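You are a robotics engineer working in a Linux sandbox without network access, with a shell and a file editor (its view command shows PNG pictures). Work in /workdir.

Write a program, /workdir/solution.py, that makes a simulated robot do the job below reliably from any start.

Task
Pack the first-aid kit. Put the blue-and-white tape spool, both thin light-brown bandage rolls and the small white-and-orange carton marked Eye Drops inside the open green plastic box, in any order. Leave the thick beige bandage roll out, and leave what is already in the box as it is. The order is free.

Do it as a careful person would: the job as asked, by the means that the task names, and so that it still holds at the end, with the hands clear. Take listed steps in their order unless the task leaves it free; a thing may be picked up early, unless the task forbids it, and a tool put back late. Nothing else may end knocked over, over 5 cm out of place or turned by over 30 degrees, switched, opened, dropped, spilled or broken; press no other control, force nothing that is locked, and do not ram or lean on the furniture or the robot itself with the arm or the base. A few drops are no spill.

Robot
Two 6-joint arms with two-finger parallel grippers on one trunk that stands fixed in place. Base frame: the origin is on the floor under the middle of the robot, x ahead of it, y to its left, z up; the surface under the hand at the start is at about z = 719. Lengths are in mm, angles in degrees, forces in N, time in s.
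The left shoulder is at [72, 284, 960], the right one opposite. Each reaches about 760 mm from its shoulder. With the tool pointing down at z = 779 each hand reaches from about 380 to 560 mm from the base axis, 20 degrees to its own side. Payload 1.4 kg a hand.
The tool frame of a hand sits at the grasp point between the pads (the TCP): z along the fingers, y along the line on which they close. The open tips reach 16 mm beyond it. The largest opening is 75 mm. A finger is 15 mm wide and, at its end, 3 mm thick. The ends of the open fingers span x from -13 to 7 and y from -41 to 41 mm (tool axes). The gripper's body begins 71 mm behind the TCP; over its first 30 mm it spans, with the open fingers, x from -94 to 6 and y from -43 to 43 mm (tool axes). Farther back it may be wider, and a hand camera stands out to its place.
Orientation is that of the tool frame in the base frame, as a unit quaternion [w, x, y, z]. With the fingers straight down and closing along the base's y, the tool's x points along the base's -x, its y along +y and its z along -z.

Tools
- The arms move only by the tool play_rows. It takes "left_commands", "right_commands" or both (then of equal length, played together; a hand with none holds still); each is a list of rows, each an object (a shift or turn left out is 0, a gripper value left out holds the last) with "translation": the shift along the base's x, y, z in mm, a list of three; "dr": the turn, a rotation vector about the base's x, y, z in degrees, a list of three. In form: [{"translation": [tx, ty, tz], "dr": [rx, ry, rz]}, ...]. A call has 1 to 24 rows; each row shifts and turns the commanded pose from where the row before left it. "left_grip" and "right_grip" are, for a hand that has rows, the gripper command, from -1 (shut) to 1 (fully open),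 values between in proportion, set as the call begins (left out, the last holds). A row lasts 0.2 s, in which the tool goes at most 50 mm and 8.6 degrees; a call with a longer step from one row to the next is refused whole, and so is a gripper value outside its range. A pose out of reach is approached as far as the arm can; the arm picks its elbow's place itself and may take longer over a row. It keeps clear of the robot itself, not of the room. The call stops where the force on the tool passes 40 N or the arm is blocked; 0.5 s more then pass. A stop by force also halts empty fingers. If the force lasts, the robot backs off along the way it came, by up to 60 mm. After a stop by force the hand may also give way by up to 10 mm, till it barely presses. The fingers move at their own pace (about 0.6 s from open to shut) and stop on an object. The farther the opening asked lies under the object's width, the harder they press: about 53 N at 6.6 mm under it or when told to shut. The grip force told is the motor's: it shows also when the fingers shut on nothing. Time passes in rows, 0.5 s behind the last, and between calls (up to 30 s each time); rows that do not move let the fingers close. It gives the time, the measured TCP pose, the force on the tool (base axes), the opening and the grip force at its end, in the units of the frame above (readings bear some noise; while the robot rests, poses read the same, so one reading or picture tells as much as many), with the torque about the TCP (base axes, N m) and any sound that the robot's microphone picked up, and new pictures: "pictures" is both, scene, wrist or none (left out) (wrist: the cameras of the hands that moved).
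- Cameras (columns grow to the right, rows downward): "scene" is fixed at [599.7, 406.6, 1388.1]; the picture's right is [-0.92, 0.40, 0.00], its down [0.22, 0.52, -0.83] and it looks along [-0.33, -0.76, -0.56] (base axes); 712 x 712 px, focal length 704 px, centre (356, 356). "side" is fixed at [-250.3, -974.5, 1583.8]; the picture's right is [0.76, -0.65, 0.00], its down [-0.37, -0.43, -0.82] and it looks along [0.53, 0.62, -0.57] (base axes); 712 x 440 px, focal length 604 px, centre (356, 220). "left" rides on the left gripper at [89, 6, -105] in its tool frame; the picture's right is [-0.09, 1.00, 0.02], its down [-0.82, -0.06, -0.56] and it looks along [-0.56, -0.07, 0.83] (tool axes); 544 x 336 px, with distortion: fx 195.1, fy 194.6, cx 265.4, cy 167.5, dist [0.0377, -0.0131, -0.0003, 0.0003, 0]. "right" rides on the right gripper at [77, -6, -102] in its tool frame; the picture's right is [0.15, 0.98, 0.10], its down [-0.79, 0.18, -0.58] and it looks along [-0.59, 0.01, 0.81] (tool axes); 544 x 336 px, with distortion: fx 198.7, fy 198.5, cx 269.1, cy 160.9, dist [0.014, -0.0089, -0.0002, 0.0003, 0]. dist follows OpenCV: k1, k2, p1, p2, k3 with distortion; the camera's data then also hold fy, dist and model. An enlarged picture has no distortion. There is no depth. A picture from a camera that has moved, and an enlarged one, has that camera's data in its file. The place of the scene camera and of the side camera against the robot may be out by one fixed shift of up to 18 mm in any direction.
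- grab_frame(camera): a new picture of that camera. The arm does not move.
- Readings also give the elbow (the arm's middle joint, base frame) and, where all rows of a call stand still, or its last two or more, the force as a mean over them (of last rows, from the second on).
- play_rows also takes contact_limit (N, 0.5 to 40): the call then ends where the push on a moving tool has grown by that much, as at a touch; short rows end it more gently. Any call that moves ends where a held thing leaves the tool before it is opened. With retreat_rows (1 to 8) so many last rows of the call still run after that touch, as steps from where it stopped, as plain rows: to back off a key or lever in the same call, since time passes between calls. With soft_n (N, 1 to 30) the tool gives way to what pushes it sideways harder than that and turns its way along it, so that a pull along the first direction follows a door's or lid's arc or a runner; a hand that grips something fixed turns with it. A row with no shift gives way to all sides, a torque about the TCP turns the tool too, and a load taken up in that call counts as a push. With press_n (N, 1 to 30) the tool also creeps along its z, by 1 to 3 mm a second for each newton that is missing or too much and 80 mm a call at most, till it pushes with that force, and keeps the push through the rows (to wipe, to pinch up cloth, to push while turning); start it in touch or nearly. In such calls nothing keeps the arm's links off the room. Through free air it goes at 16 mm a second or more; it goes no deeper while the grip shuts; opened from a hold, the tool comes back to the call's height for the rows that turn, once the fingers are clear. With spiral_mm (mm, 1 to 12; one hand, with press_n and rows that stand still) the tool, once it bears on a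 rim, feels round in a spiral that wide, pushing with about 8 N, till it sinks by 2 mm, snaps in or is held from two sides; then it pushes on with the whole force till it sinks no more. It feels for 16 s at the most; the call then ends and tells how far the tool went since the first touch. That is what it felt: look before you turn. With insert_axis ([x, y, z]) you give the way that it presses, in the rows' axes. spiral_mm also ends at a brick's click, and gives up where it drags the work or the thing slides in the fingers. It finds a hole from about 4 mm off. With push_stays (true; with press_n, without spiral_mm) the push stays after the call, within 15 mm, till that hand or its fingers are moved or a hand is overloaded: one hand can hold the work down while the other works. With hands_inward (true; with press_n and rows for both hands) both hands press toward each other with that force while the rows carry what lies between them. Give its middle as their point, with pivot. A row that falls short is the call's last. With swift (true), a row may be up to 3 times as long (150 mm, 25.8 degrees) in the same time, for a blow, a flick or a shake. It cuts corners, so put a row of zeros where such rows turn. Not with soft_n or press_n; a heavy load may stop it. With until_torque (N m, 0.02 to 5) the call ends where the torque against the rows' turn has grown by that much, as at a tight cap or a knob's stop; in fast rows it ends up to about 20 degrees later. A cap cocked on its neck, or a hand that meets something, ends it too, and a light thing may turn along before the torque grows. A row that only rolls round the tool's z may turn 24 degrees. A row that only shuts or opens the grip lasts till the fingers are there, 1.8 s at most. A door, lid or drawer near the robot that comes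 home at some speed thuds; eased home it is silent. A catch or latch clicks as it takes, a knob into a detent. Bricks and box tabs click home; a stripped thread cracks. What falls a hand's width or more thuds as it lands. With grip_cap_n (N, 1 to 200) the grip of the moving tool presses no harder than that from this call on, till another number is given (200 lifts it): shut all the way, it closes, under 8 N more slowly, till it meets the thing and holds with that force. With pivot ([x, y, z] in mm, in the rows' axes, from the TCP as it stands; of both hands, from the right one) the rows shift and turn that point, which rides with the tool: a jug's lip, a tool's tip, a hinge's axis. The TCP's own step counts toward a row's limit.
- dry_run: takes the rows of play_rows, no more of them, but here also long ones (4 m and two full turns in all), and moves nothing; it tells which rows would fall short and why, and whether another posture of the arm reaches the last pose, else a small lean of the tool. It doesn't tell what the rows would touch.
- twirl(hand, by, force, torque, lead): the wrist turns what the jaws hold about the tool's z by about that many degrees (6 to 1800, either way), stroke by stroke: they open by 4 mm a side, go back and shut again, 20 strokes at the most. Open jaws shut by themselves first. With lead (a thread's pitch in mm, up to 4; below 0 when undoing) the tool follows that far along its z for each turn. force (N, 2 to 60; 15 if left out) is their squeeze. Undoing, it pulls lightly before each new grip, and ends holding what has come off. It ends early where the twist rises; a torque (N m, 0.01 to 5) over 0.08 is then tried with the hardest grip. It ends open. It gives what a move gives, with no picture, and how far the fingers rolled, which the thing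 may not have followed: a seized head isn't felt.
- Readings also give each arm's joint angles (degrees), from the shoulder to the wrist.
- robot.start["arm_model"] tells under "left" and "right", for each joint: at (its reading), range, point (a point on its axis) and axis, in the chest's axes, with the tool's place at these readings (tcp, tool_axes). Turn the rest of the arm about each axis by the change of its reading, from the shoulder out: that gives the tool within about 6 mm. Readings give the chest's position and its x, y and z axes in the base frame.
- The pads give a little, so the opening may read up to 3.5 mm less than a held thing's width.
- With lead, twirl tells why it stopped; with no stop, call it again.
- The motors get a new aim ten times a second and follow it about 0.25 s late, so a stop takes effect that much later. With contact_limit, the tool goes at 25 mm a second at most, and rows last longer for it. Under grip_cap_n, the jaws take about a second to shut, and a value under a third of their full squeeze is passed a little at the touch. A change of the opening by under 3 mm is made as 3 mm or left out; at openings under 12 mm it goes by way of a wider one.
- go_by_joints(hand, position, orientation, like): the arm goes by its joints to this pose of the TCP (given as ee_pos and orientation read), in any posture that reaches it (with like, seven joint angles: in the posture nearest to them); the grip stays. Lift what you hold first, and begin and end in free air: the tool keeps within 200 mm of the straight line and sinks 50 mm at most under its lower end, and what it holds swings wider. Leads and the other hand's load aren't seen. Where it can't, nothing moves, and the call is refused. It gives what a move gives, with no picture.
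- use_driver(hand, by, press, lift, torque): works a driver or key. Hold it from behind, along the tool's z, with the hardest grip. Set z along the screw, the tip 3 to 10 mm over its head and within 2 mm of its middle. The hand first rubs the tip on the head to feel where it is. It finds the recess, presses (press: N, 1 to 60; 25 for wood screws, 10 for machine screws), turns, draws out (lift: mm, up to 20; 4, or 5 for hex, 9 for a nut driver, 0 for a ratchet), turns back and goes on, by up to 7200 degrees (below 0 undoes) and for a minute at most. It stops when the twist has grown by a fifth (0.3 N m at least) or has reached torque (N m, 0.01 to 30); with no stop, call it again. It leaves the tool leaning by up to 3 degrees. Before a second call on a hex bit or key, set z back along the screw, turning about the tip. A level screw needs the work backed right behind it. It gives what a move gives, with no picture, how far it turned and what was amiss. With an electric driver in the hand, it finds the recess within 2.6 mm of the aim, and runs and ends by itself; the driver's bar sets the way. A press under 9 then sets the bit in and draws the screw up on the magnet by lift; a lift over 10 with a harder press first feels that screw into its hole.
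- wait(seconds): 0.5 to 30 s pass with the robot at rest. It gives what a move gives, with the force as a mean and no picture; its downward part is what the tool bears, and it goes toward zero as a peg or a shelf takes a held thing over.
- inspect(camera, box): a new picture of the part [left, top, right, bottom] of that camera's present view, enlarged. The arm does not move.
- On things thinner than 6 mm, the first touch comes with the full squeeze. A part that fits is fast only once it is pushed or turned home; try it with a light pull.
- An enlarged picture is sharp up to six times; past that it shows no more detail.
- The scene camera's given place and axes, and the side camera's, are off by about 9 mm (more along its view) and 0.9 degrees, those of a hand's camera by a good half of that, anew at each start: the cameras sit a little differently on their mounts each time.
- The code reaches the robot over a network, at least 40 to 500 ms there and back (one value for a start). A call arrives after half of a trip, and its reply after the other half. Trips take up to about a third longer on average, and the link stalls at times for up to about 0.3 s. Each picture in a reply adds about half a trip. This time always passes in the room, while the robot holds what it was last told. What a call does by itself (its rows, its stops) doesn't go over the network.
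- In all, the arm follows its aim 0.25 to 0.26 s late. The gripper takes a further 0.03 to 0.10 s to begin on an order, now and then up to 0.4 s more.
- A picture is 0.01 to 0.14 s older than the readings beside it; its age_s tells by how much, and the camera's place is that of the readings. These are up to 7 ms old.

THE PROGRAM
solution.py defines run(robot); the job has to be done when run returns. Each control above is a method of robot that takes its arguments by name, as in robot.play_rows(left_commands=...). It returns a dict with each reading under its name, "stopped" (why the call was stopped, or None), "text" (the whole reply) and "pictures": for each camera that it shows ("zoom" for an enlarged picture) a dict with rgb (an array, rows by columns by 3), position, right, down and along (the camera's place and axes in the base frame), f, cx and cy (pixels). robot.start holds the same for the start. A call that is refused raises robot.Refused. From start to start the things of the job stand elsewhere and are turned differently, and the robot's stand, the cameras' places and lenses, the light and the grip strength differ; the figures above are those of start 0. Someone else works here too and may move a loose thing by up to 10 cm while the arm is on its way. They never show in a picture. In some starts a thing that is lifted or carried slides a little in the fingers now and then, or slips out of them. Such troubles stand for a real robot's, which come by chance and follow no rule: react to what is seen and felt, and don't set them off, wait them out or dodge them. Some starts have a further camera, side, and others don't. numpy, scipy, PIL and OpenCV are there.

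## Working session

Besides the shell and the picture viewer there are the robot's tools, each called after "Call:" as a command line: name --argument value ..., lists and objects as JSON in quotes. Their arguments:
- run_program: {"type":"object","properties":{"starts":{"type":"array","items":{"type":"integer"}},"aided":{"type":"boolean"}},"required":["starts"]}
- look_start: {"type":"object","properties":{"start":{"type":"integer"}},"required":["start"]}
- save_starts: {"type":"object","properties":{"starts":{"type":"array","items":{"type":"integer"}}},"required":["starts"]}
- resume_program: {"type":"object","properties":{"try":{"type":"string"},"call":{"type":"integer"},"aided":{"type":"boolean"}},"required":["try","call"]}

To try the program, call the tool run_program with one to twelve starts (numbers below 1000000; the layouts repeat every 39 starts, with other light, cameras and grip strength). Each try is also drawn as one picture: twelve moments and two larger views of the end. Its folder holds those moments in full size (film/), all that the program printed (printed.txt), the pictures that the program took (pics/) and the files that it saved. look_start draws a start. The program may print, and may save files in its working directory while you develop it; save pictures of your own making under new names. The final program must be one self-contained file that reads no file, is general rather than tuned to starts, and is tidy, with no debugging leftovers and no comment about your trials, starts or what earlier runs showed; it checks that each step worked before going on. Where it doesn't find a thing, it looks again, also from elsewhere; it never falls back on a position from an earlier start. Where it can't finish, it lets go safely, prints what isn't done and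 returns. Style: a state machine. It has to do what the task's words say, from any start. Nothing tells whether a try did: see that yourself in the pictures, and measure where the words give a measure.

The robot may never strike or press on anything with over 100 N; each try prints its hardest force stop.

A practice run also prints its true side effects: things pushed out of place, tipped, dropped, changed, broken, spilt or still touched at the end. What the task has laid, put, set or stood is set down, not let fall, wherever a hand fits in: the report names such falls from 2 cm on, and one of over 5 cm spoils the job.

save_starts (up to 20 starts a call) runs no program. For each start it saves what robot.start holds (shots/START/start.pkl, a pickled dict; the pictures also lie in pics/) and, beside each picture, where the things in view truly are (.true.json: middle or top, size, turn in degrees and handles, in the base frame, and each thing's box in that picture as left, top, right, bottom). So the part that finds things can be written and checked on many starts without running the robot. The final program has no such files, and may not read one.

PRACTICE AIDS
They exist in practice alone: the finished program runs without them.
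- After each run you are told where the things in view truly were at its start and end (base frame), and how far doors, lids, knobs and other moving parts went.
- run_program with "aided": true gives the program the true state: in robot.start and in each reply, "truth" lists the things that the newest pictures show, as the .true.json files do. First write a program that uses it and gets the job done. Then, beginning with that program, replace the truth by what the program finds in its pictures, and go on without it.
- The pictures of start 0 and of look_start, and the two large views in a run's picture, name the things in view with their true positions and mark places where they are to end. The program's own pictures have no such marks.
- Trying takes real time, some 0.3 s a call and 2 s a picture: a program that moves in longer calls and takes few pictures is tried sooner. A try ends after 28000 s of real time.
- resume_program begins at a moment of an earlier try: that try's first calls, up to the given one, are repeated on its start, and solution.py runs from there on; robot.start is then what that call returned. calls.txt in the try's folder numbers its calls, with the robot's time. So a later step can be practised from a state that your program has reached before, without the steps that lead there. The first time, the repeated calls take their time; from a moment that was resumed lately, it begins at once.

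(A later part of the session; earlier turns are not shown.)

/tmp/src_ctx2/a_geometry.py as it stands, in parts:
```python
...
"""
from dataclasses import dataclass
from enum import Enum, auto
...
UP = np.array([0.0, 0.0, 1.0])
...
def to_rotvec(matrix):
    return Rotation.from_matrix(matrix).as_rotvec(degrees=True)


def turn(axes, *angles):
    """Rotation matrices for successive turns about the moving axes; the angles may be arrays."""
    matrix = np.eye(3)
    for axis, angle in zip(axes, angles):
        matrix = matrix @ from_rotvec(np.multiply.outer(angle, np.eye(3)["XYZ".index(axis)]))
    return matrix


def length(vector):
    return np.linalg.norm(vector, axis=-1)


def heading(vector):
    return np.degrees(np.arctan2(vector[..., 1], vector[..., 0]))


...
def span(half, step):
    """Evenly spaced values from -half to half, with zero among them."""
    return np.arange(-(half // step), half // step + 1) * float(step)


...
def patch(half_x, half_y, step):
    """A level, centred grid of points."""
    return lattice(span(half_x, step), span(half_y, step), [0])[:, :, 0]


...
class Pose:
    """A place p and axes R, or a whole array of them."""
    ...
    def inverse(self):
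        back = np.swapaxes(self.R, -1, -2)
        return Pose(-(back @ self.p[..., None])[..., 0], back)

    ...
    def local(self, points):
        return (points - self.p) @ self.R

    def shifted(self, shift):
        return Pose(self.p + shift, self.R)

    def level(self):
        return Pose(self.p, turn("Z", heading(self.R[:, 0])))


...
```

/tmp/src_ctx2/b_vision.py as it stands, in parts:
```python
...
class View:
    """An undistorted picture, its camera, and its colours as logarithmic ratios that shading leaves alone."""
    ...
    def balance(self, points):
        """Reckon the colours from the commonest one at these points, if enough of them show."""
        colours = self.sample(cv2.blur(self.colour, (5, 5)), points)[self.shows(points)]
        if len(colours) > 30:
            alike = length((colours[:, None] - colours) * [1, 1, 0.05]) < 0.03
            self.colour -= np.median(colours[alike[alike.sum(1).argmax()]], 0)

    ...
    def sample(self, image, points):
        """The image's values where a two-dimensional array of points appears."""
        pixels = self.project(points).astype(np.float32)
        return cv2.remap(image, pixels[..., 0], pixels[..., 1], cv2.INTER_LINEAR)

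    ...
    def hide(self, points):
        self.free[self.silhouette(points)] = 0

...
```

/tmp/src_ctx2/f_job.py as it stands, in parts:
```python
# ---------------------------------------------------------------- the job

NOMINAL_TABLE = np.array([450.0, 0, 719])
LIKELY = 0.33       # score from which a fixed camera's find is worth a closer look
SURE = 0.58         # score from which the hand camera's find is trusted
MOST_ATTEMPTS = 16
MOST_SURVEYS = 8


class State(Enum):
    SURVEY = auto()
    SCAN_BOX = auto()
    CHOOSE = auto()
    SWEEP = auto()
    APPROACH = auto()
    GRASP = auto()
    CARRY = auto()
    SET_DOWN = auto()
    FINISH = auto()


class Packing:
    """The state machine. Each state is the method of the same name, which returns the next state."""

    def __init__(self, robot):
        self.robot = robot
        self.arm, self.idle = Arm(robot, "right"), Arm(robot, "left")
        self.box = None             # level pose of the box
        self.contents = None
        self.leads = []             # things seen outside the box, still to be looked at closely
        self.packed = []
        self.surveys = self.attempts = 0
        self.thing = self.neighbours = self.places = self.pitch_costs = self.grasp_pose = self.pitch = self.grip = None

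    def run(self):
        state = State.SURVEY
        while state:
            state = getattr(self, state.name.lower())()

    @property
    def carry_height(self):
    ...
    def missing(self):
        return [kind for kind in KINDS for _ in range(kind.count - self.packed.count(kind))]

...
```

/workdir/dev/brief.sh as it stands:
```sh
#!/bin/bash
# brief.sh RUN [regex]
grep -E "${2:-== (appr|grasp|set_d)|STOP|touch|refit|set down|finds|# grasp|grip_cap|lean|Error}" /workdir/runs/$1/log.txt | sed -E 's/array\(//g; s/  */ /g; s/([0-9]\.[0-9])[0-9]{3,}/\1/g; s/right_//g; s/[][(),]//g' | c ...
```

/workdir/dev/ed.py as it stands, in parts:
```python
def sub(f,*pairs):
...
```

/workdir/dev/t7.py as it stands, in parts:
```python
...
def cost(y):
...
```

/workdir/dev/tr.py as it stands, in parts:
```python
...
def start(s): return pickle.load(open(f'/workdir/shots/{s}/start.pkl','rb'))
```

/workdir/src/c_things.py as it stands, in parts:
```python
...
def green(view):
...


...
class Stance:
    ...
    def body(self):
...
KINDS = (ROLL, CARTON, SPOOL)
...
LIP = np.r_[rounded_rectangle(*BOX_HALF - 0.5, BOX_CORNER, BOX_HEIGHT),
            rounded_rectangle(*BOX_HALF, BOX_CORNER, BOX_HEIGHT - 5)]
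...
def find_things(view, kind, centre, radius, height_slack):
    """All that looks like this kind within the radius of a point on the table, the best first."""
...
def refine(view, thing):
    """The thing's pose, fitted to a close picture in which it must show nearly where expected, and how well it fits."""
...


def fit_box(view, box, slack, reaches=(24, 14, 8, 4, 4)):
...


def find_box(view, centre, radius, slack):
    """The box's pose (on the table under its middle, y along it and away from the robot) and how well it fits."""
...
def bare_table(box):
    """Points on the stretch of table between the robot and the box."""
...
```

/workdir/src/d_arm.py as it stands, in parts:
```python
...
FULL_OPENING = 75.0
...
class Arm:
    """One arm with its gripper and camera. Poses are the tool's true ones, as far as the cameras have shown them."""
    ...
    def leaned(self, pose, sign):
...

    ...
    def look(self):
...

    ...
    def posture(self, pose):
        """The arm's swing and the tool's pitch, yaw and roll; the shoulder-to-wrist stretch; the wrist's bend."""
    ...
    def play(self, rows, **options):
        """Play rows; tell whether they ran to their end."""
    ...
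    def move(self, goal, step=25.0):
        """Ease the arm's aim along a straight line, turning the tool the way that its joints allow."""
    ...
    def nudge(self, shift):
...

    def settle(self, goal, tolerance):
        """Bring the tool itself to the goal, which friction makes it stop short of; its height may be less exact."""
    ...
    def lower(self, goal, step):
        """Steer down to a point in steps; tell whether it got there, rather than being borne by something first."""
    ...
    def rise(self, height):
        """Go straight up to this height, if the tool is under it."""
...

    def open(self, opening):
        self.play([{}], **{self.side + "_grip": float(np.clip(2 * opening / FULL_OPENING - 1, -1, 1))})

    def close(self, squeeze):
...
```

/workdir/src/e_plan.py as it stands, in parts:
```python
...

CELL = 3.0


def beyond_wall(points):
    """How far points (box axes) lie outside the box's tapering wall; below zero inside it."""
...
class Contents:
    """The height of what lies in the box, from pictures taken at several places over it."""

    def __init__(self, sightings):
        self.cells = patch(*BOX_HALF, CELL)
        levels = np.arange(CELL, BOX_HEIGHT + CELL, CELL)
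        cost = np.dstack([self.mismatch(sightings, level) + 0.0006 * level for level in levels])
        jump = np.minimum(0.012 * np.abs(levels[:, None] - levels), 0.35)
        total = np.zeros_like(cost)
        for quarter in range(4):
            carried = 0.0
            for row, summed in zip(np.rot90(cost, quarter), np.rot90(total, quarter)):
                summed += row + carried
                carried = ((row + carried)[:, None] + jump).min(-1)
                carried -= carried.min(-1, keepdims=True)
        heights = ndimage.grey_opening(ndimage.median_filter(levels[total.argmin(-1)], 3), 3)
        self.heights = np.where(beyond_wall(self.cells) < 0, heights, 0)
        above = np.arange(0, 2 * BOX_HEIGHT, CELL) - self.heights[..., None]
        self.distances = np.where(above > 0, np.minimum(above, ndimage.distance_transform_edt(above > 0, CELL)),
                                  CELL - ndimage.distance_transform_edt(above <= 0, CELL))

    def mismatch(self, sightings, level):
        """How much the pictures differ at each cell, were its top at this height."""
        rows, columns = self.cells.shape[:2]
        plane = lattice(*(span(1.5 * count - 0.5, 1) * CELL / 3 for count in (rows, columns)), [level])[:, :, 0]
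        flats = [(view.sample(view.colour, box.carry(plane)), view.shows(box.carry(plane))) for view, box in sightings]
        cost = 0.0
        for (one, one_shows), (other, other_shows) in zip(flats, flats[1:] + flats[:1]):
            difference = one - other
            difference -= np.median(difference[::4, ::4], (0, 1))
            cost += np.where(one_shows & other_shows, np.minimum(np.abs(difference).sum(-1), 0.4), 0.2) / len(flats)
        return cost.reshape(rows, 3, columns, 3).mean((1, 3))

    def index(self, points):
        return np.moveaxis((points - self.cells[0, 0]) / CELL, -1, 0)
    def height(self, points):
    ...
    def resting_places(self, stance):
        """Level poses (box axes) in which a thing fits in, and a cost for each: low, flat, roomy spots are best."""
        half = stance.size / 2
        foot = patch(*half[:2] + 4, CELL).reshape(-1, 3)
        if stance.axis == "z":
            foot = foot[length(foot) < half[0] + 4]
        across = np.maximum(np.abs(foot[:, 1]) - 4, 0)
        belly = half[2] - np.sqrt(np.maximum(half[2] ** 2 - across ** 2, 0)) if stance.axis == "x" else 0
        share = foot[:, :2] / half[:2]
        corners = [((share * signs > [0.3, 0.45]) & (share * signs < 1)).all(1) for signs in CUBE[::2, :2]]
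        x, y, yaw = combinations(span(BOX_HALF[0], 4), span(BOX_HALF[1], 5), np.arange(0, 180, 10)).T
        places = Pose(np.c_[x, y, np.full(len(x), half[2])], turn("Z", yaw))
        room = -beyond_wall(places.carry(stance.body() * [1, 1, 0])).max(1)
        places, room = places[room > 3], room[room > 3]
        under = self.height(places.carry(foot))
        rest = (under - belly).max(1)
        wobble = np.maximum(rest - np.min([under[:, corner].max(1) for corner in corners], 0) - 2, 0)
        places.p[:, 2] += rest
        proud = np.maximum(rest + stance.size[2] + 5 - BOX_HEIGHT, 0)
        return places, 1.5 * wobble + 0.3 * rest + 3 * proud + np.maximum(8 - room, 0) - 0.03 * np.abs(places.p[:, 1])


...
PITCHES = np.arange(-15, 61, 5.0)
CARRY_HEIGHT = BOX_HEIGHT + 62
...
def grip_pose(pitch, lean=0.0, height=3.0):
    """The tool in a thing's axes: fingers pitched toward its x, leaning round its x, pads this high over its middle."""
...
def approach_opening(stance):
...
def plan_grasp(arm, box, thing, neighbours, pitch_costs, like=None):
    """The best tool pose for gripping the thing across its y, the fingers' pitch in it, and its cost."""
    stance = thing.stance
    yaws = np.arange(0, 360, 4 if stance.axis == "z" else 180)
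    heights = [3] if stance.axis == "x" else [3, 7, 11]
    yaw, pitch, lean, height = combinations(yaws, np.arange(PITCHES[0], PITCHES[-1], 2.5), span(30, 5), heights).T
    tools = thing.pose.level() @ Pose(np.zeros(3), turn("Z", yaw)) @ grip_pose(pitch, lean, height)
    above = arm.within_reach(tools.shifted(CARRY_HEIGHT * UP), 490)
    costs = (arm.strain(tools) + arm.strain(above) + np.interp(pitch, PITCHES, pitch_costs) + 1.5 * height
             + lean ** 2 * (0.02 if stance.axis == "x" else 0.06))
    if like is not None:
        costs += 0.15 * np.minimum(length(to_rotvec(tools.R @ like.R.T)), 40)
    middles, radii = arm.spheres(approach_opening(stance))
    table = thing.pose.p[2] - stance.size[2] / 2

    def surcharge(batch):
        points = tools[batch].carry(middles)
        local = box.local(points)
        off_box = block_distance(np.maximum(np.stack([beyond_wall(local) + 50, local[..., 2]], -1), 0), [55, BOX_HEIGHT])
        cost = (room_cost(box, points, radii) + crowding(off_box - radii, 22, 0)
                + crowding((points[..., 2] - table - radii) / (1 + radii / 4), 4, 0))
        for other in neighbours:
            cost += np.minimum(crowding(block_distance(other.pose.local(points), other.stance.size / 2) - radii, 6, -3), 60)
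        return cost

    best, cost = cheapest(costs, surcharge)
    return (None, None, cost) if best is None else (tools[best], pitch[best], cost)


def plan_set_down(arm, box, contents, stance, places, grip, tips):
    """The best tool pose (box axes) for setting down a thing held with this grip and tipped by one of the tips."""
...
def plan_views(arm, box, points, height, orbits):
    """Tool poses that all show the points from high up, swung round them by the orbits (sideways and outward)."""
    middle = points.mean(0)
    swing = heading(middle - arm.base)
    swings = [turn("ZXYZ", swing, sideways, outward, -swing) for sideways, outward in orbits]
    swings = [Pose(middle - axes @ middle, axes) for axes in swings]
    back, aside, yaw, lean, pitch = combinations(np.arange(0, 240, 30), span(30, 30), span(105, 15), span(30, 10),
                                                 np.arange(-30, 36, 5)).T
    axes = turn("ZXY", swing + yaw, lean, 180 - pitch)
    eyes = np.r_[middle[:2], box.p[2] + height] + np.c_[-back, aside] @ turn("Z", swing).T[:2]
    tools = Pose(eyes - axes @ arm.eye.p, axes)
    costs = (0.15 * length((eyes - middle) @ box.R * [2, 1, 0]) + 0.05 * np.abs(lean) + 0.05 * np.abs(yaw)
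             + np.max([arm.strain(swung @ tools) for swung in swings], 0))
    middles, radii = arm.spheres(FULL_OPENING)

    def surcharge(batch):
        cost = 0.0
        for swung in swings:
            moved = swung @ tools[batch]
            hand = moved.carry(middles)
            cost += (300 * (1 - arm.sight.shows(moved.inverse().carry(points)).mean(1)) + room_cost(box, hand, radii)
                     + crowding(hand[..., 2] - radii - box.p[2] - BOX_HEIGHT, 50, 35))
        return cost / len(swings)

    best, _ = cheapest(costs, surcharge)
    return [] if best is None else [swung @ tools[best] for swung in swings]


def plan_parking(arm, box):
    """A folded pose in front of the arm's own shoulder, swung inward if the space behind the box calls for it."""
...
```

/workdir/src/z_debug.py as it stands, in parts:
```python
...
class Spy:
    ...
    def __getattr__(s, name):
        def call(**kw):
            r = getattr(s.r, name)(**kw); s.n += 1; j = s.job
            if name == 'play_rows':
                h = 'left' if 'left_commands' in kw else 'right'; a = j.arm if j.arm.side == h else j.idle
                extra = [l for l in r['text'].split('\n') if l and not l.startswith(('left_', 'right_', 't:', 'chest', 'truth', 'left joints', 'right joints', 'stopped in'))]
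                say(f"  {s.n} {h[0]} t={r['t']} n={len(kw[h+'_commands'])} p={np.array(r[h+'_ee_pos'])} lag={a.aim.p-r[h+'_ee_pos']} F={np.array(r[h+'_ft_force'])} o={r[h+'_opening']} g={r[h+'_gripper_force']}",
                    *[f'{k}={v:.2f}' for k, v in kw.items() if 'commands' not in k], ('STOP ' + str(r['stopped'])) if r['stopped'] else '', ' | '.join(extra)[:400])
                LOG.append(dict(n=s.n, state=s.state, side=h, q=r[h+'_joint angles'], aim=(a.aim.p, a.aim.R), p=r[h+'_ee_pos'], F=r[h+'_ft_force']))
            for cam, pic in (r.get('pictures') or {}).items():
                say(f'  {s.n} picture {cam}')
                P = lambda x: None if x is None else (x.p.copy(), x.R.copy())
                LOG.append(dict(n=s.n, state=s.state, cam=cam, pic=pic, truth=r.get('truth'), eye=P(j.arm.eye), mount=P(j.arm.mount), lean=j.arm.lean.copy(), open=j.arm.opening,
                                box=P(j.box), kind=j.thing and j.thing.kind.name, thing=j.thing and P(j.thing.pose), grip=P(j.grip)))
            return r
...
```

```bash
cd /workdir/dev; python - <<'E'
from ed import sub
sub('e_plan.py','* [2, 1, 0])','* [3, 1, 0])',
'''CELL = 3.0
''','''CELL = 3.0
INSIDE = np.r_[patch(52, 96, 24).reshape(-1, 3) + 20 * UP, LIP[:28:3]]
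''',
'''    def __init__(self, sightings):
        self.cells''','''    def __init__(self, sightings, earlier=None):
        self.gain = 1e4
        self.cells''',
'''            cost += np.where(one_shows & other_shows, np.minimum(np.abs(difference).sum(-1), 0.4), 0.2) / len(flats)
''','''            cost += np.where(one_shows & other_shows, np.minimum(np.abs(difference).sum(-1), 0.4), 0.2) / len(flats)
        if level > CELL:
            cost += 0.2 * np.mean([view.sample(green(view), box.carry(plane)) > 0.35 for view, box in sightings], 0)
''',
'np.maximum(8 - room, 0) - 0.03 * np.abs(places.p[:, 1])','np.maximum(10 - room, 0) - 0.1 * places.p[:, 1]')
open('/workdir/src/f_job.py','w').write('''# ---------------------------------------------------------------- the job

NOMINAL_TABLE = np.array([450.0, 0, 719])
ORBITS = ((8, 0), (0, -12), (-8, 0))
LIKELY = 0.33       # score from which a find is worth a closer look
SURE = 0.55         # score from which the hand camera's find is trusted
BOX_SURE = 0.4      # share of the box's lip that must fit the picture
MOST_TRIES = 12     # attempts and searches for one thing
MOST_STEPS = 250


class State(Enum):
    SURVEY = auto()
    SWEEP = auto()
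    SCAN_BOX = auto()
    CHOOSE = auto()
    APPROACH = auto()
    GRASP = auto()
    CARRY = auto()
    SET_DOWN = auto()
    PUT_BACK = auto()
    FINISH = auto()


class Packing:
    """The state machine. Each state is the method of the same name, which returns the next state."""

    def __init__(self, robot):
        self.robot = robot
        self.arm, self.idle = Arm(robot, "right"), Arm(robot, "left")
        self.box = None             # level pose of the box
        self.contents = None
        self.leads = []             # things seen outside the box, still to be looked at closely
        self.missing = {kind: kind.count for kind in KINDS}
        self.tries = dict.fromkeys(KINDS, 0)
        self.visits = Counter()     # how often each state was entered since a thing was last chosen
        self.searches = 0
        self.carried = False        # whether the chosen thing has been lifted, and so may be in the box
        self.thing = self.neighbours = self.places = self.pitch_costs = self.grasp_pose = self.grip = self.target = None

    def run(self):
        state = State.SURVEY
        for _ in range(MOST_STEPS):
            if state is State.FINISH:
                break
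            self.visits[state] += 1
            state = getattr(self, state.name.lower())()
        self.finish()

    # ---- helpers

    def over(self, tool):
        """The tool pose, raised or lowered to where a held thing clears the box."""
        return Pose(np.r_[tool.p[:2], self.box.p[2] + CARRY_HEIGHT], tool.R)

    def travel(self, goal):
        return self.arm.rise(self.box.p[2] + CARRY_HEIGHT) and self.arm.move(goal)

    def holding(self):
        return self.arm.opening > 0.5 * self.thing.stance.size[1]

    def table_view(self, view, box):
        view.hide(box.carry(LIP))
        view.balance(bare_table(box))
        return view

    def loose_things(self, view, box, kind, centre, radius, height_slack):
        finds = find_things(view, kind, np.r_[centre[:2], box.p[2]], radius, height_slack)
        return [thing for thing in finds if thing.score > LIKELY and beyond_wall(box.local(thing.pose.p)) > 5]

    def add_lead(self, thing):
        for lead in self.leads:
            if lead.kind is thing.kind and length(lead.pose.p - thing.pose.p) < 30:
                lead.score = max(lead.score, thing.score) + 0.1
                return
        self.leads.append(thing)

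    def try_again(self):
        self.add_lead(self.thing)
        return State.CHOOSE

    def plan(self, like=None):
        self.grasp_pose, self.grip = plan_grasp(self.arm, self.box, self.thing, self.neighbours, self.pitch_costs, like)
        self.note("grasp", plan_grasp.dbg, self.grasp_pose and (self.grasp_pose.p, self.arm.posture(self.grasp_pose)[:2]))  #DBG
        return self.grasp_pose is not None

    # ---- states

    def survey(self):
        """Find the box and the things with the fixed cameras; after the first time, with the arm out of the way."""
        pictures = {name: self.robot.start["pictures"].get(name) for name in ("scene", "side")}
        pictures = {name: picture for name, picture in pictures.items() if picture}
        if self.box or self.visits[State.SURVEY] > 1:
            if self.box:
                self.travel(self.arm.home)
            pictures = {name: self.robot.grab_frame(camera=name)["pictures"][name] for name in pictures}
        views = [View(picture) for picture in pictures.values()]
        finds = [(view, *find_box(view, NOMINAL_TABLE, 700, [30, 30, 1, 1, 1, 10])) for view in views]
        finds = [(view, box.level(), support) for view, box, support in finds if support > 0.75 * BOX_SURE]
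        if not finds:
            return State.SWEEP
        self.box = self.box or max(finds, key=lambda find: find[2])[1]
        self.leads = []
        for view, box, _ in finds:
            self.table_view(view, box)
            for kind in KINDS:
                for thing in self.loose_things(view, box, kind, box.carry(np.array([0, -170.0, 0])), 450, 1):
                    thing.pose = thing.pose.shifted(self.box.p - box.p)
                    self.add_lead(thing)
        if self.contents:
            return State.CHOOSE
        self.idle.move(plan_parking(self.idle, self.box))
        return State.SCAN_BOX

    def sweep(self):
        """Look the table over with the hand camera."""
        self.leads = [lead for lead in self.leads if lead.score > SURE]
        for centre in self.box.carry(turn("Z", np.arange(120, 421, 60)) @ [220, 0, 0] - [0, 190, 0]):
            for pose in plan_views(self.arm, self.box, patch(120, 120, 40).reshape(-1, 3) + centre, 320, [(0, 0)]):
                self.travel(pose)
                view = self.table_view(self.arm.look(), self.box)
                for kind in filter(self.missing.get, KINDS):
                    for thing in self.loose_things(view, self.box, kind, centre, 200, 4):
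                        self.add_lead(thing)
        return State.CHOOSE

    def scan_box(self):
        """Measure the box and its contents with the hand camera, and see whether the carried thing has joined them."""
        arm, sightings = self.arm, []
        if self.visits[State.SCAN_BOX] > 6:
            return State.FINISH
        for pose in plan_views(arm, self.box, self.box.carry(INSIDE), 280, ORBITS):
            self.travel(pose)
            arm.open(FULL_OPENING)
            view = arm.look()
            box, support = find_box(view, self.box.p, 200, [30, 30, 10, 4, 4, 10])
            self.note("scan", support, box and (box.p, to_rotvec(box.R @ self.box.R.T)))  #DBG
            if support > BOX_SURE and length(box.p - self.box.p) > 25:
                self.relocate(box.level())
                return State.SCAN_BOX
            if support > BOX_SURE:
                sightings.append((view, box))
                tool = arm.read
        if len(sightings) < 2:
            return State.SCAN_BOX
        axes = Rotation.from_matrix([box.R for _, box in sightings]).mean().as_matrix()
        sightings = [(view, fit_box(view, Pose(box.p, axes), [20, 20, 20, 0.1, 0.1, 0.3], (8, 4, 4))[0])
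                     for view, box in sightings]
        seen = arm.leaned(tool, 1).inverse() @ sightings[-1][1]
        arm.lean += turn("Z", -heading(tool.p - arm.base)) @ np.degrees(np.cross(axes[:, 2], UP))
        self.relocate((arm.leaned(tool, 1) @ seen).level())
        self.contents = Contents(sightings, self.contents)
        if self.carried and self.contents.gain > 0.3 * self.thing.stance.size[:2].prod():
            self.missing[self.thing.kind] -= 1
            self.tries[self.thing.kind] = 0
        elif self.carried:
            self.add_lead(self.thing)
        self.carried = False
        return State.CHOOSE

    def relocate(self, box):
        if not self.contents:
            for lead in self.leads:
                lead.pose = lead.pose.shifted(box.p - self.box.p)
        self.box = box

    def choose(self):
        """Pick the next thing, and work out which pitch of the fingers would suit setting it down."""
        kinds = [kind for kind in KINDS if self.missing[kind] and self.tries[kind] < MOST_TRIES]
        if not kinds:
            return State.FINISH
        kind = min(kinds, key=lambda kind: self.tries[kind] // 6)
        self.tries[kind] += 1
        leads = [lead for lead in self.leads if lead.kind is kind]
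        if not leads:
            self.searches += 1
            return State.SURVEY if self.searches % 2 else State.SWEEP
        self.thing = max(leads, key=lambda lead: lead.score)
        self.leads.remove(self.thing)
        self.visits.clear()
        self.neighbours = []
        self.rate_pitches()
        return State.APPROACH

    def rate_pitches(self):
        stance = self.thing.stance
        self.places = self.contents.resting_places(stance)
        costs = np.array([plan_set_down(self.arm, self.box, self.contents, stance, self.places, grip_pose(pitch), [0])[1]
                          for pitch in PITCHES])
        self.pitch_costs = np.minimum((costs + 0.05 * (PITCHES[:, None] - PITCHES) ** 2).min(1), 300)
        self.note("pitch costs", costs.round())  #DBG

    def approach(self):
        """Hover over the thing and find it with the hand camera, till the hand is over the place where it is."""
        if self.visits[State.APPROACH] > 6 or not self.plan(self.grasp_pose if self.visits[State.APPROACH] > 1 else None):
            return State.CHOOSE
        above, old = self.over(self.grasp_pose), self.thing
        self.travel(above)
        self.arm.open(FULL_OPENING)
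        view = self.table_view(self.arm.look(), self.box)
        finds = [thing for kind in KINDS for thing in self.loose_things(view, self.box, kind, old.pose.p, 140, 4)]
        self.note("finds", [(t.kind.name[0], round(t.score, 2), t.pose.p, heading(t.pose.R[:, 0]).round()) for t in finds if t.kind is old.kind])  #DBG
        finds = [thing for thing in finds if thing.score > SURE]
        alike = [thing for thing in finds if thing.kind is old.kind]
        if not alike:
            return State.CHOOSE
        self.thing = max(alike, key=lambda thing: thing.score - length(thing.pose.p - old.pose.p) / 400)
        self.neighbours = [thing for thing in finds if length(thing.pose.p - self.thing.pose.p) > 24]
        if self.thing.stance is not old.stance:
            self.rate_pitches()
        if not self.plan(above):
            return State.CHOOSE
        there = length((self.grasp_pose.p - above.p)[:2]) < 20 and length(to_rotvec(self.grasp_pose.R @ above.R.T)) < 15
        return State.GRASP if there else State.APPROACH

    def grasp(self):
        """Look once more from just over the thing, lower the open fingers round it and shut them."""
        arm, thing = self.arm, self.thing
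        self.travel(self.over(self.grasp_pose))
        hover = (thing.stance.size[2] + 16) * UP
        if not arm.settle(self.grasp_pose.shifted(hover), 5):
            return self.try_again()
        pose, support = refine(self.table_view(arm.look(), self.box), thing)
        self.note("refine", support, thing.pose.local(pose.p), to_rotvec(thing.pose.R.T @ pose.R))  #DBG
        if support > 0.45 and length(pose.p - thing.pose.p) < 12:
            thing.pose = pose
        elif self.visits[State.GRASP] == 1:
            return State.APPROACH
        if not self.plan(self.grasp_pose):
            return State.CHOOSE
        arm.open(approach_opening(thing.stance))
        if arm.settle(self.grasp_pose.shifted(hover - 10 * UP), 2.5):
            arm.lower(self.grasp_pose.p, 8)
        self.note("at grasp", arm.read.p - self.grasp_pose.p)  #DBG
        arm.look()  #DBG
        if length(arm.read.p - self.grasp_pose.p) > 9:
            return self.try_again()
        arm.close(thing.kind.squeeze)
        if abs(arm.opening + 2 - thing.stance.size[1]) > 6:
            arm.open(approach_opening(thing.stance) if arm.opening < thing.stance.size[1] else FULL_OPENING)
            return self.try_again()
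        self.carried = True
        return State.CARRY

    def carry(self):
        """Take the thing over its place in the box, and see that the box is still where it was."""
        self.target, cost = plan_set_down(self.arm, self.box, self.contents, self.thing.stance, self.places, self.grip, span(20, 5))
        if self.target is None or self.visits[State.CARRY] > 4:
            return State.PUT_BACK
        self.note("set down", cost, (self.target @ self.grip.inverse()).p, to_rotvec((self.target @ self.grip.inverse()).R), self.arm.posture(self.box @ self.target)[:2])  #DBG
        arrived = self.travel(self.over(self.box @ self.target))
        if not self.holding():
            return State.SCAN_BOX
        if not arrived:
            return State.CARRY
        view = self.arm.look()
        view.hide((self.arm.pose @ self.grip.inverse()).carry(1.1 * self.thing.stance.body()))
        box, support = fit_box(view, self.box, [10, 10, 4, 1, 1, 3], (14, 8, 4, 4))
        self.note("refit", support, box.p - self.box.p, to_rotvec(box.R @ self.box.R.T))  #DBG
        if support < BOX_SURE:
            box, support = find_box(view, self.box.p, 200, [30, 30, 4, 1, 1, 10])
        moved = support > BOX_SURE and length(box.carry(self.target.p) - self.box.carry(self.target.p)) > 20
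        if support > BOX_SURE:
            self.box = box.level().shifted(box.carry(self.target.p) - box.level().carry(self.target.p))
        return State.CARRY if moved else State.SET_DOWN

    def set_down(self):
        """Lower the thing till something bears it, and let go."""
        arm, tool = self.arm, self.box @ self.target
        steady = arm.settle(self.over(tool).shifted(-20 * UP), 3) and arm.lower(tool.p + 12 * UP, 14)
        if steady:
            arm.lower(tool.p - 35 * UP, 4)
        self.note("touch", steady, arm.read.p - tool.p)  #DBG
        arm.look()  #DBG
        if not self.holding():
            return State.SCAN_BOX
        if arm.read.p[2] > tool.p[2] + 22:
            return State.CARRY
        self.let_go()
        return State.SCAN_BOX

    def let_go(self):
        self.arm.nudge(4 * UP)
        self.arm.open(self.thing.stance.size[1] + 10)

    def put_back(self):
        """Set a thing that can't be packed down where it was taken from."""
        self.travel(self.over(self.grasp_pose))
        self.arm.settle(self.grasp_pose.shifted(40 * UP), 3)
        self.arm.lower(self.grasp_pose.p - 20 * UP, 4)
        self.let_go()
        return State.SCAN_BOX

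    def finish(self):
        if self.box:
            self.travel(self.arm.home)
        for kind in filter(self.missing.get, KINDS):
            print(f"Not packed: {self.missing[kind]} x {kind.name}")


def run(robot):
    Packing(robot).run()
''')
sub('a_geometry.py','from dataclasses','from collections import Counter\nfrom dataclasses')
sub('e_plan.py','''    return (None, None, cost) if best is None else (tools[best], pitch[best], cost)''',
'''    plan_grasp.dbg = best is not None and np.array([cost, pitch[best], lean[best], height[best]])  #DBG
    return (None, None) if best is None else (tools[best], grip_pose(pitch[best], 0, height[best]))''',
"the fingers' pitch in it, and its cost.","and the same pose in the axes of the held thing.")
sub('d_arm.py','''        self.play([{}], **{self.side + "_grip": float(np.clip(2 * opening / FULL_OPENING - 1, -1, 1))})
''','''        if abs(self.opening - opening) > 3:
            self.play([{}], **{self.side + "_grip": float(np.clip(2 * opening / FULL_OPENING - 1, -1, 1))})
''')
sub('z_debug.py',"kind=j.thing and j.thing.kind.name,","kind=j.thing and j.thing.kind.name, stance=j.thing and j.thing.kind.stances.index(j.thing.stance),")
E
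./build.sh debug
```

```text
1156 lines
```

Call:
run_program --starts '[4,8,13]' --aided true

```text
start 4: the program ran to its end; ended at 447 s after 222 calls; force stops 0; side effects: none; picture: runs/008_start4/film.png
truly, at the start (base frame, mm): tape spool middle [706.0, -231.0, 729.0], turned 30.0 degrees; first-aid box middle [643.0, -351.0, 753.0], turned -130.0 degrees; bandage roll middle [563.0, -118.0, 729.0]; bandage roll middle [517.0, -216.0, 728.0]; eye drop carton middle [463.0, -67.0, 731.0], turned -25.0 degrees; tablet strip middle [495.0, -389.0, 730.0], turned -129.0 degrees; plaster pack middle [487.0, -382.0, 722.0], turned -130.0 degrees; tube cap middle [517.0, -471.0, 727.0], turned -34.0 degrees; ointment tube middle [539.0, -438.0, 722.0], turned -34.0 degrees; antiseptic bottle middle [580.0, -299.0, 732.0], turned -39.0 degrees; medicine spoon middle [586.0, -372.0, 723.0], turned -128.0 degrees; crepe bandage middle [585.0, -464.0, 738.0]; bottle cap middle [607.0, -265.0, 732.0], turned -39.0 degrees; vitamin strip middle [617.0, -347.0, 722.0], turned -129.0 degrees; empty foil wrapper middle [625.0, -377.0, 726.0], its own corners [[605.0, -352.0, 725.0], [593.0, -380.0, 726.0], [646.0, -403.0, 725.0], [658.0, -374.0, 725.0]], 100% lying open; cut tablet strip middle [624.0, -297.0, 722.0], turned -129.0 degrees
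truly, at the end (base frame, mm): tape spool middle [711.0, -403.0, 742.0], turned 78.0 degrees; first-aid box middle [643.0, -351.0, 753.0], turned -129.0 degrees; bandage roll middle [681.0, -340.0, 762.0]; bandage roll middle [677.0, -413.0, 735.0]; eye drop carton middle [463.0, -70.0, 731.0], turned -24.0 degrees; tablet strip middle [495.0, -389.0, 730.0], turned -129.0 degrees; plaster pack middle [487.0, -382.0, 722.0], turned -130.0 degrees; tube cap middle [517.0, -471.0, 727.0], turned -34.0 degrees; ointment tube middle [539.0, -438.0, 722.0], turned -34.0 degrees; antiseptic bottle middle [581.0, -299.0, 732.0], turned -39.0 degrees; medicine spoon middle [587.0, -372.0, 723.0], turned -128.0 degrees; crepe bandage middle [585.0, -464.0, 738.0]; bottle cap middle [608.0, -265.0, 732.0], turned -39.0 degrees; vitamin strip middle [617.0, -347.0, 722.0], turned -129.0 degrees; empty foil wrapper middle [628.0, -374.0, 725.0], its own corners [[605.0, -351.0, 725.0], [595.0, -380.0, 726.0], [651.0, -397.0, 722.0], [660.0, -368.0, 724.0]], 100% lying open; cut tablet strip middle [624.0, -297.0, 722.0], turned -129.0 degrees

start 8: the program ran to its end; ended at 456 s after 268 calls; force stops 0; side effects: none; picture: runs/008_start8/film.png
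truly, at the start (base frame, mm): tape spool middle [708.0, -222.0, 736.0], turned -175.0 degrees; first-aid box middle [649.0, -366.0, 760.0], turned -128.0 degrees; bandage roll middle [562.0, -135.0, 736.0]; bandage roll middle [520.0, -234.0, 735.0]; eye drop carton middle [372.0, -273.0, 738.0], turned -23.0 degrees; tablet strip middle [493.0, -403.0, 737.0], turned -140.0 degrees; plaster pack middle [487.0, -395.0, 729.0], turned -140.0 degrees; tube cap middle [527.0, -489.0, 734.0], turned -32.0 degrees; ointment tube middle [548.0, -456.0, 729.0], turned -32.0 degrees; antiseptic bottle middle [585.0, -315.0, 739.0], turned -38.0 degrees; medicine spoon middle [593.0, -388.0, 730.0], turned -127.0 degrees; crepe bandage middle [594.0, -480.0, 745.0]; bottle cap middle [611.0, -281.0, 739.0], turned -38.0 degrees; vitamin strip middle [623.0, -363.0, 729.0], turned -127.0 degrees; cut tablet strip middle [628.0, -312.0, 729.0], turned -128.0 degrees; empty foil wrapper middle [632.0, -392.0, 733.0], its own corners [[611.0, -367.0, 732.0], [599.0, -396.0, 733.0], [653.0, -417.0, 732.0], [665.0, -388.0, 732.0]], 100% lying open
truly, at the end (base frame, mm): tape spool middle [615.0, -367.0, 745.0], turned 155.0 degrees; first-aid box middle [651.0, -363.0, 760.0], turned -129.0 degrees; bandage roll middle [700.0, -416.0, 769.0]; bandage roll middle [691.0, -420.0, 743.0]; eye drop carton middle [701.0, -365.0, 772.0], turned -19.0 degrees; tablet strip middle [493.0, -403.0, 737.0], turned -140.0 degrees; plaster pack middle [487.0, -395.0, 729.0], turned -140.0 degrees; tube cap middle [527.0, -489.0, 734.0], turned -32.0 degrees; ointment tube middle [548.0, -456.0, 729.0], turned -32.0 degrees; antiseptic bottle middle [587.0, -312.0, 739.0], turned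 -38.0 degrees; medicine spoon middle [594.0, -386.0, 730.0], turned -127.0 degrees; crepe bandage middle [594.0, -480.0, 745.0]; bottle cap middle [614.0, -278.0, 739.0], turned -38.0 degrees; vitamin strip middle [625.0, -361.0, 729.0], turned -128.0 degrees; empty foil wrapper middle [632.0, -391.0, 732.0], its own corners [[611.0, -366.0, 732.0], [600.0, -394.0, 733.0], [653.0, -416.0, 732.0], [665.0, -387.0, 732.0]], 100% lying open; cut tablet strip middle [630.0, -310.0, 729.0], turned -129.0 degrees

start 13: the program ran to its end; ended at 590 s after 355 calls; force stops 0; side effects: none; picture: runs/008_start13/film.png
truly, at the start (base frame, mm): tape spool middle [706.0, -255.0, 734.0], turned 135.0 degrees; first-aid box middle [640.0, -372.0, 758.0], turned -135.0 degrees; bandage roll middle [581.0, -133.0, 734.0]; bandage roll middle [527.0, -226.0, 733.0]; eye drop carton middle [357.0, -7.0, 736.0], turned 172.0 degrees; plaster pack middle [480.0, -387.0, 727.0], turned -149.0 degrees; tablet strip middle [485.0, -397.0, 735.0], turned -149.0 degrees; antiseptic bottle middle [582.0, -314.0, 737.0], turned -45.0 degrees; ointment tube middle [529.0, -449.0, 727.0], turned -39.0 degrees; bottle cap middle [612.0, -283.0, 737.0], turned -45.0 degrees; tube cap middle [504.0, -480.0, 732.0], turned -39.0 degrees; medicine spoon middle [581.0, -388.0, 728.0], turned -133.0 degrees; short tablet strip middle [637.0, -288.0, 740.0], turned 45.0 degrees; cut tablet strip middle [626.0, -316.0, 727.0], turned -135.0 degrees; vitamin strip middle [614.0, -366.0, 727.0], turned -134.0 degrees; tablet strip middle [642.0, -210.0, 724.0], turned -41.0 degrees
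truly, at the end (base frame, mm): tape spool middle [706.0, -255.0, 734.0], turned 135.0 degrees; first-aid box middle [639.0, -374.0, 758.0], turned -134.0 degrees; bandage roll middle [658.0, -357.0, 767.0]; bandage roll middle [532.0, -224.0, 733.0]; eye drop carton middle [591.0, -342.0, 758.0], turned 139.0 degrees; plaster pack middle [480.0, -387.0, 727.0], turned -149.0 degrees; tablet strip middle [485.0, -397.0, 735.0], turned -149.0 degrees; antiseptic bottle middle [581.0, -316.0, 737.0], turned -44.0 degrees; bottle cap middle [611.0, -285.0, 737.0], turned -44.0 degrees; ointment tube middle [529.0, -449.0, 727.0], turned -39.0 degrees; tube cap middle [504.0, -480.0, 732.0], turned -39.0 degrees; medicine spoon middle [581.0, -390.0, 728.0], turned -133.0 degrees; short tablet strip middle [635.0, -289.0, 740.0], turned 46.0 degrees; cut tablet strip middle [624.0, -318.0, 727.0], turned -134.0 degrees; vitamin strip middle [613.0, -368.0, 727.0], turned -133.0 degrees; tablet strip middle [642.0, -210.0, 724.0], turned -41.0 degrees
Not packed: 1 x tape spool
```

```bash
cd /workdir; for r in 4 13; do echo "--- $r"; dev/brief.sh 008_start$r '== (surv|sweep|put)|STOP|touch|set down|refine|at grasp|grip_cap|Error' 120; done; dev/brief.sh 008_start13 'finds|# grasp' 130 | tail -12
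```

```text
--- 4
== survey 
 # refine 0.68 -0.9 -0.9 -0.5 0.0 0.0 0.4
 # at grasp  0.1 -0.2 0.7
 23 r t=57.9 n=6 p= 563.8 -113.7 734.7 lag=-2.9 0.9 -4.6 F= 0.6 -0.8 0.9 o=24.1 g=9.7 grip_cap_n=12.00 grip=-1.00 
 # set down 11.21 -28.0 30.0 53.0  7.3 8.7 99.7  -3.9 144.5 7.0 24.7 492.6
 # touch True  2.6 -0.6 -9.8
 # refine 0.72 -1.0 0.1 -1.0  0.0 -0.2 0.9
 # at grasp  0.1 -0.2 -0.3
 67 r t=145.4 n=6 p= 514.2 -219.3 735.7 lag=-2.1 1.2 -3.3 F=-2.7 -0.3 1.8 o=23.8 g=10.5 grip_cap_n=12.00 grip=-1.00 
 # set down 12.22 16.0 55.0 27.3 -10.6 -22.6 128.4  -4.1 142.9 13.1 -17.2 489.8
 # touch True  2.3 -0.3 -4.1
 # refine 0.8 -0.7 -0.9 -1.7  0.3 -1.0 0.9
 # at grasp -0.2 0.5 0.8
 116 r t=238.7 n=6 p=449.5 -62.4 740.1 lag=-2.8 0.9 -5.8 F=-1.7 -1.7 1.9 o=31.5 g=7.9 grip_cap_n=7.00 grip=-1.00 
 # set down 15.29 -4.0 70.0 42.0  -0.0 0.0 130.0  -8.9 140.4 -6.6 -9.3 500.7
 # touch False  1.7 -1.0 46.0
 # set down 16.59 -4.0 70.0 42.0  5.7 -2.6 129.9 -10.0 135.6 -8.2 -9.5 488.1
 # touch False  8.8 -2.2 48.6
 # set down 16.61 -4.0 70.0 42.0  5.7 -2.6 129.9 -10.1 135.6 -8.4 -9.7 492.5
 # touch False  7.5 -1.8 48.4
 # set down 16.6 -4.0 70.0 42.0  5.7 -2.6 129.9 -10.1 135.6 -8.2 -9.5 492.3
 # touch False  7.7 -1.4 48.7
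== put_back eye-drop carton
 # refine 1.0  0.9 -2.4 -0.6 0.7 1.1 0.1
 # at grasp  0.6 -0.3 0.1
 193 r t=384.3 n=6 p= 701.7 -230.5 733.7 lag=-2.4 1.5 -7.5 F=-1.9 -0.2 1.7 o=38.1 g=8.9 grip_cap_n=12.00 grip=-1.00 
 # set down 20.9 -4.0 70.0 40.7  -6.1 2.2 139.9 -11.0 138.6 -15.3 -17.2 497.9
 # touch True  1.4 -0.1 -1.0
--- 13
== survey 
 # refine 0.8 -1.2 -1.0 -2.2 -0.0 0.4 -0.3
 # at grasp 0.1 0.3 0.3
 25 r t=55.6 n=6 p= 517.9 -231.4 748.8 lag=-1.9 -0.0 -5.0 F=-2.3 0.3 2.3 o=23.9 g=7.4 grip_cap_n=12.00 grip=-1.00 
 # set down 10.51 24.0 60.0 23.0  0.0 -0.0 80.0  -7.1 150.2 28.5 41.2 506.6
 # touch False -4.7 0.4 86.5
 # set down 11.9 -28.0 -10.0 50.0  -0.0 0.0 100.0  -0.9 144.5 21.0 28.1 472.4
 # touch False  2.5 0.8 52.3
 # set down 11.9 -28.0 -10.0 50.0  -0.0 0.0 100.0  -0.3 144.4 20.7 27.7 468.4
 # touch False  1.4 -0.9 51.2
 # set down 10.85 24.0 60.0 23.0  0.0 -0.0 80.0  -6.9 149.6 27.8 40.0 507.1
 # touch False  1.0 -0.3 24.3
== put_back bandage roll
 # refine 0.83 -0.9 -0.8 -0.6 -0.1 0.5 0.3
 # at grasp -1.2 -0.1 -1.1
 112 r t=200.0 n=6 p= 579.7 -127.9 743.4 lag=-3.6 -0.6 -5.5 F=-0.5 0.2 0.7 o=24.2 g=9.9 grip_cap_n=12.00 grip=-1.00 
 # set down 11.11 -24.0 0.0 47.0  8.3 7.0 79.8  -3.9 152.8 16.5 51.0 493.5
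 # touch True  2.7 -0.4 -1.0
 # refine 0.9  0.2 0.6 -0.4 -0.3 -0.4 0.6
 # at grasp 0.4 1.0 0.4
 155 r t=276.6 n=6 p=349.5 0.2 747.5 lag=-2.2 -3.6 -4.7 F=0.6 0.2 0.6 o=31.5 g=7.4 grip_cap_n=7.00 grip=-1.00 
 # set down 26.78  8.0 -75.0 45.0 -0.0 -0.0 90.0  -2.4 166.3 10.9 42.4 479.5
 # touch True  1.1 -0.4 -1.2
 # refine 1.0 -1.4 -4.9 -1.0  0.6 0.2 -0.0
 # at grasp  3.3 -0.2 39.5
 # refine 1.0 -0.7 -1.5 -1.3  0.5 0.3 -0.1
 # at grasp  2.3 1.0 24.2
 # refine 1.0 -1.4 -4.8 -1.3  0.8 0.5 -0.0
 # at grasp  5.9 0.5 34.6
 # refine 1.0 -1.1 -1.4 -1.4  0.4 0.2 -0.1
 # at grasp  4.5 0.9 22.3
 # refine 1.0 -1.5 -4.1 -1.1 0.5 0.1 0.0
 # at grasp  2.2 -0.1 33.7
 # refine 1.0 -0.6 -2.8 -0.7  0.5 0.2 -0.1
 # at grasp  2.8 0.8 24.9
 # refine 1.0 -1.3 -4.5 -0.5  0.6 0.2 -0.1
 # at grasp  1.6 0.8 32.4
 # refine 1.0 -0.5 -4.8 -0.6 0.9 0.5 0.1
 # at grasp  3.0 0.2 22.8
 # refine 1.0 -0.1 0.1 -1.5 0.5 0.4 0.0
 # at grasp  3.9 0.7 31.4
 # refine 1.0 -1.0 -0.7 -1.4  0.4 0.2 -0.0
 # at grasp  3.4 0.4 32.1
 # refine 1.0 -0.7 -5.1 -0.4  0.7 0.2 -0.0
 # at grasp  4.2 1.3 42.2
 # refine 1.0 -1.1 -2.1 -1.4  0.5 0.2 -0.1
 # at grasp  6.5 1.0 31.5
 # grasp 84.8 45.0 10.0 11.0  706.6 -251.3 751.3  9.2 144.1 30.6 51.2 510.9
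 # finds 't' 0.99  711.5 -254.6 737.7 0.0
 # grasp 82.9 45.0 10.0 11.0  706.8 -250.3 752.2  9.3 144.3 30.9 51.6 511.7
 # grasp 85.6 47.5 5.0 11.0  705.6 -251.0 750.5  10.1 143.7 33.2 45.5 512.8
 # grasp 84.6 47.5 5.0 11.0  705.6 -251.0 750.5  10.1 143.7 33.2 45.5 512.8
 # finds 't' 0.89  711.6 -253.9 737.3 -1.0
 # grasp 81.3 45.0 10.0 11.0  706.6 -249.8 751.8  9.0 142.8 29.1 48.7 507.3
 # grasp 92.1 47.5 5.0 11.0  706.0 -254.5 751.2  9.9 144.2 33.7 46.4 514.4
 # grasp 91.3 47.5 5.0 11.0  706.0 -254.5 751.2  9.9 144.2 33.7 46.4 514.4
 # finds 't' 0.95  712.7 -254.1 737.5 1.0
 # grasp 83.3 47.5 5.0 11.0  707.7 -249.9 751.7  10.1 143.3 32.7 44.7 513.6
 # grasp 87.0 47.5 5.0 11.0  706.6 -252.0 750.3  9.9 143.2 32.7 44.6 512.2
```

```bash
cd /workdir; f(){ grep -B$3 -m$4 "$2" runs/$1/log.txt | grep -v picture | sed -E 's/  */ /g; s/[][]//g; s/ o=.*//; s/ r t=[0-9.]*//' | tail -$5; }; f 008_start4 'touch False' 9 2 18; echo; f 008_start13 'touch False' 8 4 36; echo; f 008_start13 'at grasp.* [23][0-9]\.' 7 2 16
```

```text
 119 n=11 p= 695.5 -388.3 855.2 lag=-1.4 0.8 -5.3 F=-8.4 1.5 -1.0
 # refit 0.62  4.2 -8.6 1.3 0.1 0.3 0.1
 cpu 0.07
== set_down eye-drop carton
 121 n=5 p= 700.0 -398.1 836.6 lag=-1.5 2.0 -5.6 F=-6.2 1.7 1.2
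 122 n=5 p= 694.1 -396.5 807.0 lag= 3.5 1.6 10.0 F= 7.7 -1.7 -0.4
 123 n=5 p= 700.2 -397.1 810.0 lag= 0.0 2.4 -7.0 F=-0.3 0.2 1.0
 # touch False  1.7 -1.0 46.0
--
 126 n=4 p= 695.7 -397.4 839.2 lag= 2.2 1.2 11.8 F=10.8 -2.8 -1.3
 # refit 0.62  4.1 -0.6 0.4  0.5 -0.0 0.3
 cpu 0.05
== set_down eye-drop carton
 128 n=5 p= 702.1 -398.3 838.7 lag= 0.0 1.5 -7.6 F=-4.3 1.7 2.6
 129 n=5 p= 703.6 -398.2 827.0 lag=-1.4 2.3 -9.9 F=1.4 0.3 1.4
 130 n=5 p= 703.6 -397.6 813.8 lag= -2.3 2.5 -10.7 F= 6.7 -1.3 1.5
 131 n=5 p= 710.9 -399.0 812.2 lag=-10.5 4.4 -23.1 F=1.8 0.1 2.9
 # touch False  8.8 -2.2 48.6

 30 n=5 p= 661.5 -430.4 841.5 lag=-0.5 -3.0 -3.6 F=4.6 0.7 0.0
 31 n=3 p= 656.4 -431.7 828.9 lag= 4.1 -4.4 9.0 F= 6.3 -0.7 -1.1
 32 n=3 p= 664.1 -434.1 849.8 lag=-3.3 -3.0 -7.4 F=-5.1 1.7 0.1
 33 n=3 p= 654.2 -433.1 828.5 lag= 3.8 -3.3 13.9 F= 8.4 -1.0 -1.4
 34 n=4 p= 663.0 -433.7 854.0 lag=-3.1 -2.4 -6.7 F=-4.6 0.8 1.7
 35 n=3 p= 655.4 -432.9 833.5 lag= 2.7 -2.9 10.1 F=13.1 -0.8 -1.8
 36 n=5 p= 665.1 -434.2 838.5 lag=-1.8 -2.6 -8.9 F=-0.8 0.3 1.4
 # touch False -4.7 0.4 86.5
--
 39 n=8 p= 654.6 -353.1 848.7 lag=1.6 3.4 9.2 F= 8.8 0.0 -1.0
 # refit 0.72 -2.4 7.2 0.6  1.1 -0.2 1.0
 cpu 0.13
== set_down bandage roll
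 41 n=5 p= 650.7 -346.5 831.9 lag=2.3 3.1 7.2 F=14.9 -0.4 -1.7
 42 n=3 p= 652.9 -342.7 835.7 lag=2.2 2.0 6.2 F=-9.2 -2.1 -1.1
 43 n=5 p= 655.5 -342.6 832.5 lag=-0.3 1.5 -4.6 F=1.8 0.0 0.6
 # touch False  2.5 0.8 52.3
--
 45 n=5 p= 651.2 -343.0 852.7 lag= 4.1 0.4 14.4 F=-0.6 0.5 -3.1
 46 n=3 p= 649.8 -343.1 849.9 lag= 3.2 -0.3 9.2 F= 8.0 0.4 -1.2
 # refit 0.73 -1.9 2.9 -0.5  1.0 -0.5 0.2
 cpu 0.13
== set_down bandage roll
 48 n=5 p= 648.7 -342.4 833.6 lag=1.7 1.0 5.6 F= 4.3 -0.6 0.4
 49 n=5 p= 651.8 -342.3 831.5 lag=-0.3 1.5 -6.3 F=-0.4 -0.3 0.8
 # touch False  1.4 -0.9 51.2
--
 58 n=3 p= 653.7 -432.7 829.7 lag= 4.1 -4.3 14.4 F= 8.8 -1.2 -1.3
 59 n=3 p= 662.4 -434.0 854.7 lag=-2.6 -2.7 -6.6 F=-5.5 0.6 0.1
 60 n=5 p= 663.5 -434.2 841.8 lag=-0.9 -2.4 -7.7 F=-3.3 0.4 1.0
 61 n=5 p= 666.6 -434.7 827.7 lag=-1.6 -1.8 -7.6 F=3.2 0.8 0.0
 62 n=5 p= 665.8 -434.4 811.7 lag= 1.0 -1.8 -5.6 F=-7.8 1.3 1.2
 63 n=5 p= 670.2 -434.9 797.6 lag=-1.6 -1.2 -5.5 F=-8.9 1.7 0.8
 64 n=5 p= 666.9 -433.6 776.0 lag= 1.3 -2.1 2.1 F= 4.5 -0.6 0.3
 65 n=4 p= 670.6 -434.5 776.4 lag=-0.7 -1.5 -7.8 F=-3.9 0.7 1.5
 # touch False  1.0 -0.3 24.3

 190 n=4 p= 709.0 -251.2 790.8 lag=-3.1 -3.2 -8.1 F=4.6 1.6 1.2
 191 n=3 p= 698.1 -254.6 768.3 lag= 5.0 -2.6 14.4 F=15.8 3.5 -4.0
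 192 n=5 p= 710.6 -252.8 791.7 lag=-0.7 -4.3 0.4 F=-4.2 -1.1 1.3
 193 n=3 p= 703.3 -255.1 784.3 lag= 2.4 -3.4 7.8 F=13.2 3.3 -3.5
 194 n=3 p= 711.0 -253.7 798.2 lag=-3.0 -4.2 -6.1 F=-11.7 -1.9 2.5
 195 n=4 p= 700.6 -255.2 777.3 lag= 2.9 -3.3 11.7 F= 8.9 2.1 -1.5
 196 n=4 p= 709.2 -254.6 790.2 lag=-2.5 -3.4 -9.2 F=-2.4 0.8 1.5
 # at grasp  3.3 -0.2 39.5
--
 # refine 1.0 -0.7 -1.5 -1.3  0.5 0.3 -0.1
 # grasp 87.6 45.0 10.0 11.0 (array( 705.7, -252.7, 751.2), (array( 8.7, 142.6, 28.8, 48.3), 505.6869714171876))
 205 n=1 p= 705.5 -249.7 794.8 lag= 0.9 -1.5 -0.2 F=-6.5 -1.0 0.7
 206 n=4 p= 705.9 -250.5 781.2 lag=-0.2 -2.2 2.0 F=-3.6 -0.9 0.4
 207 n=4 p= 706.7 -251.7 777.7 lag=-1.1 -2.3 -2.5 F=-10.7 -1.8 1.5
 208 n=4 p= 708.0 -251.7 775.4 lag=-3.0 -2.9 -8.2 F=-0.6 0.0 2.1
 # at grasp  2.3 1.0 24.2
```

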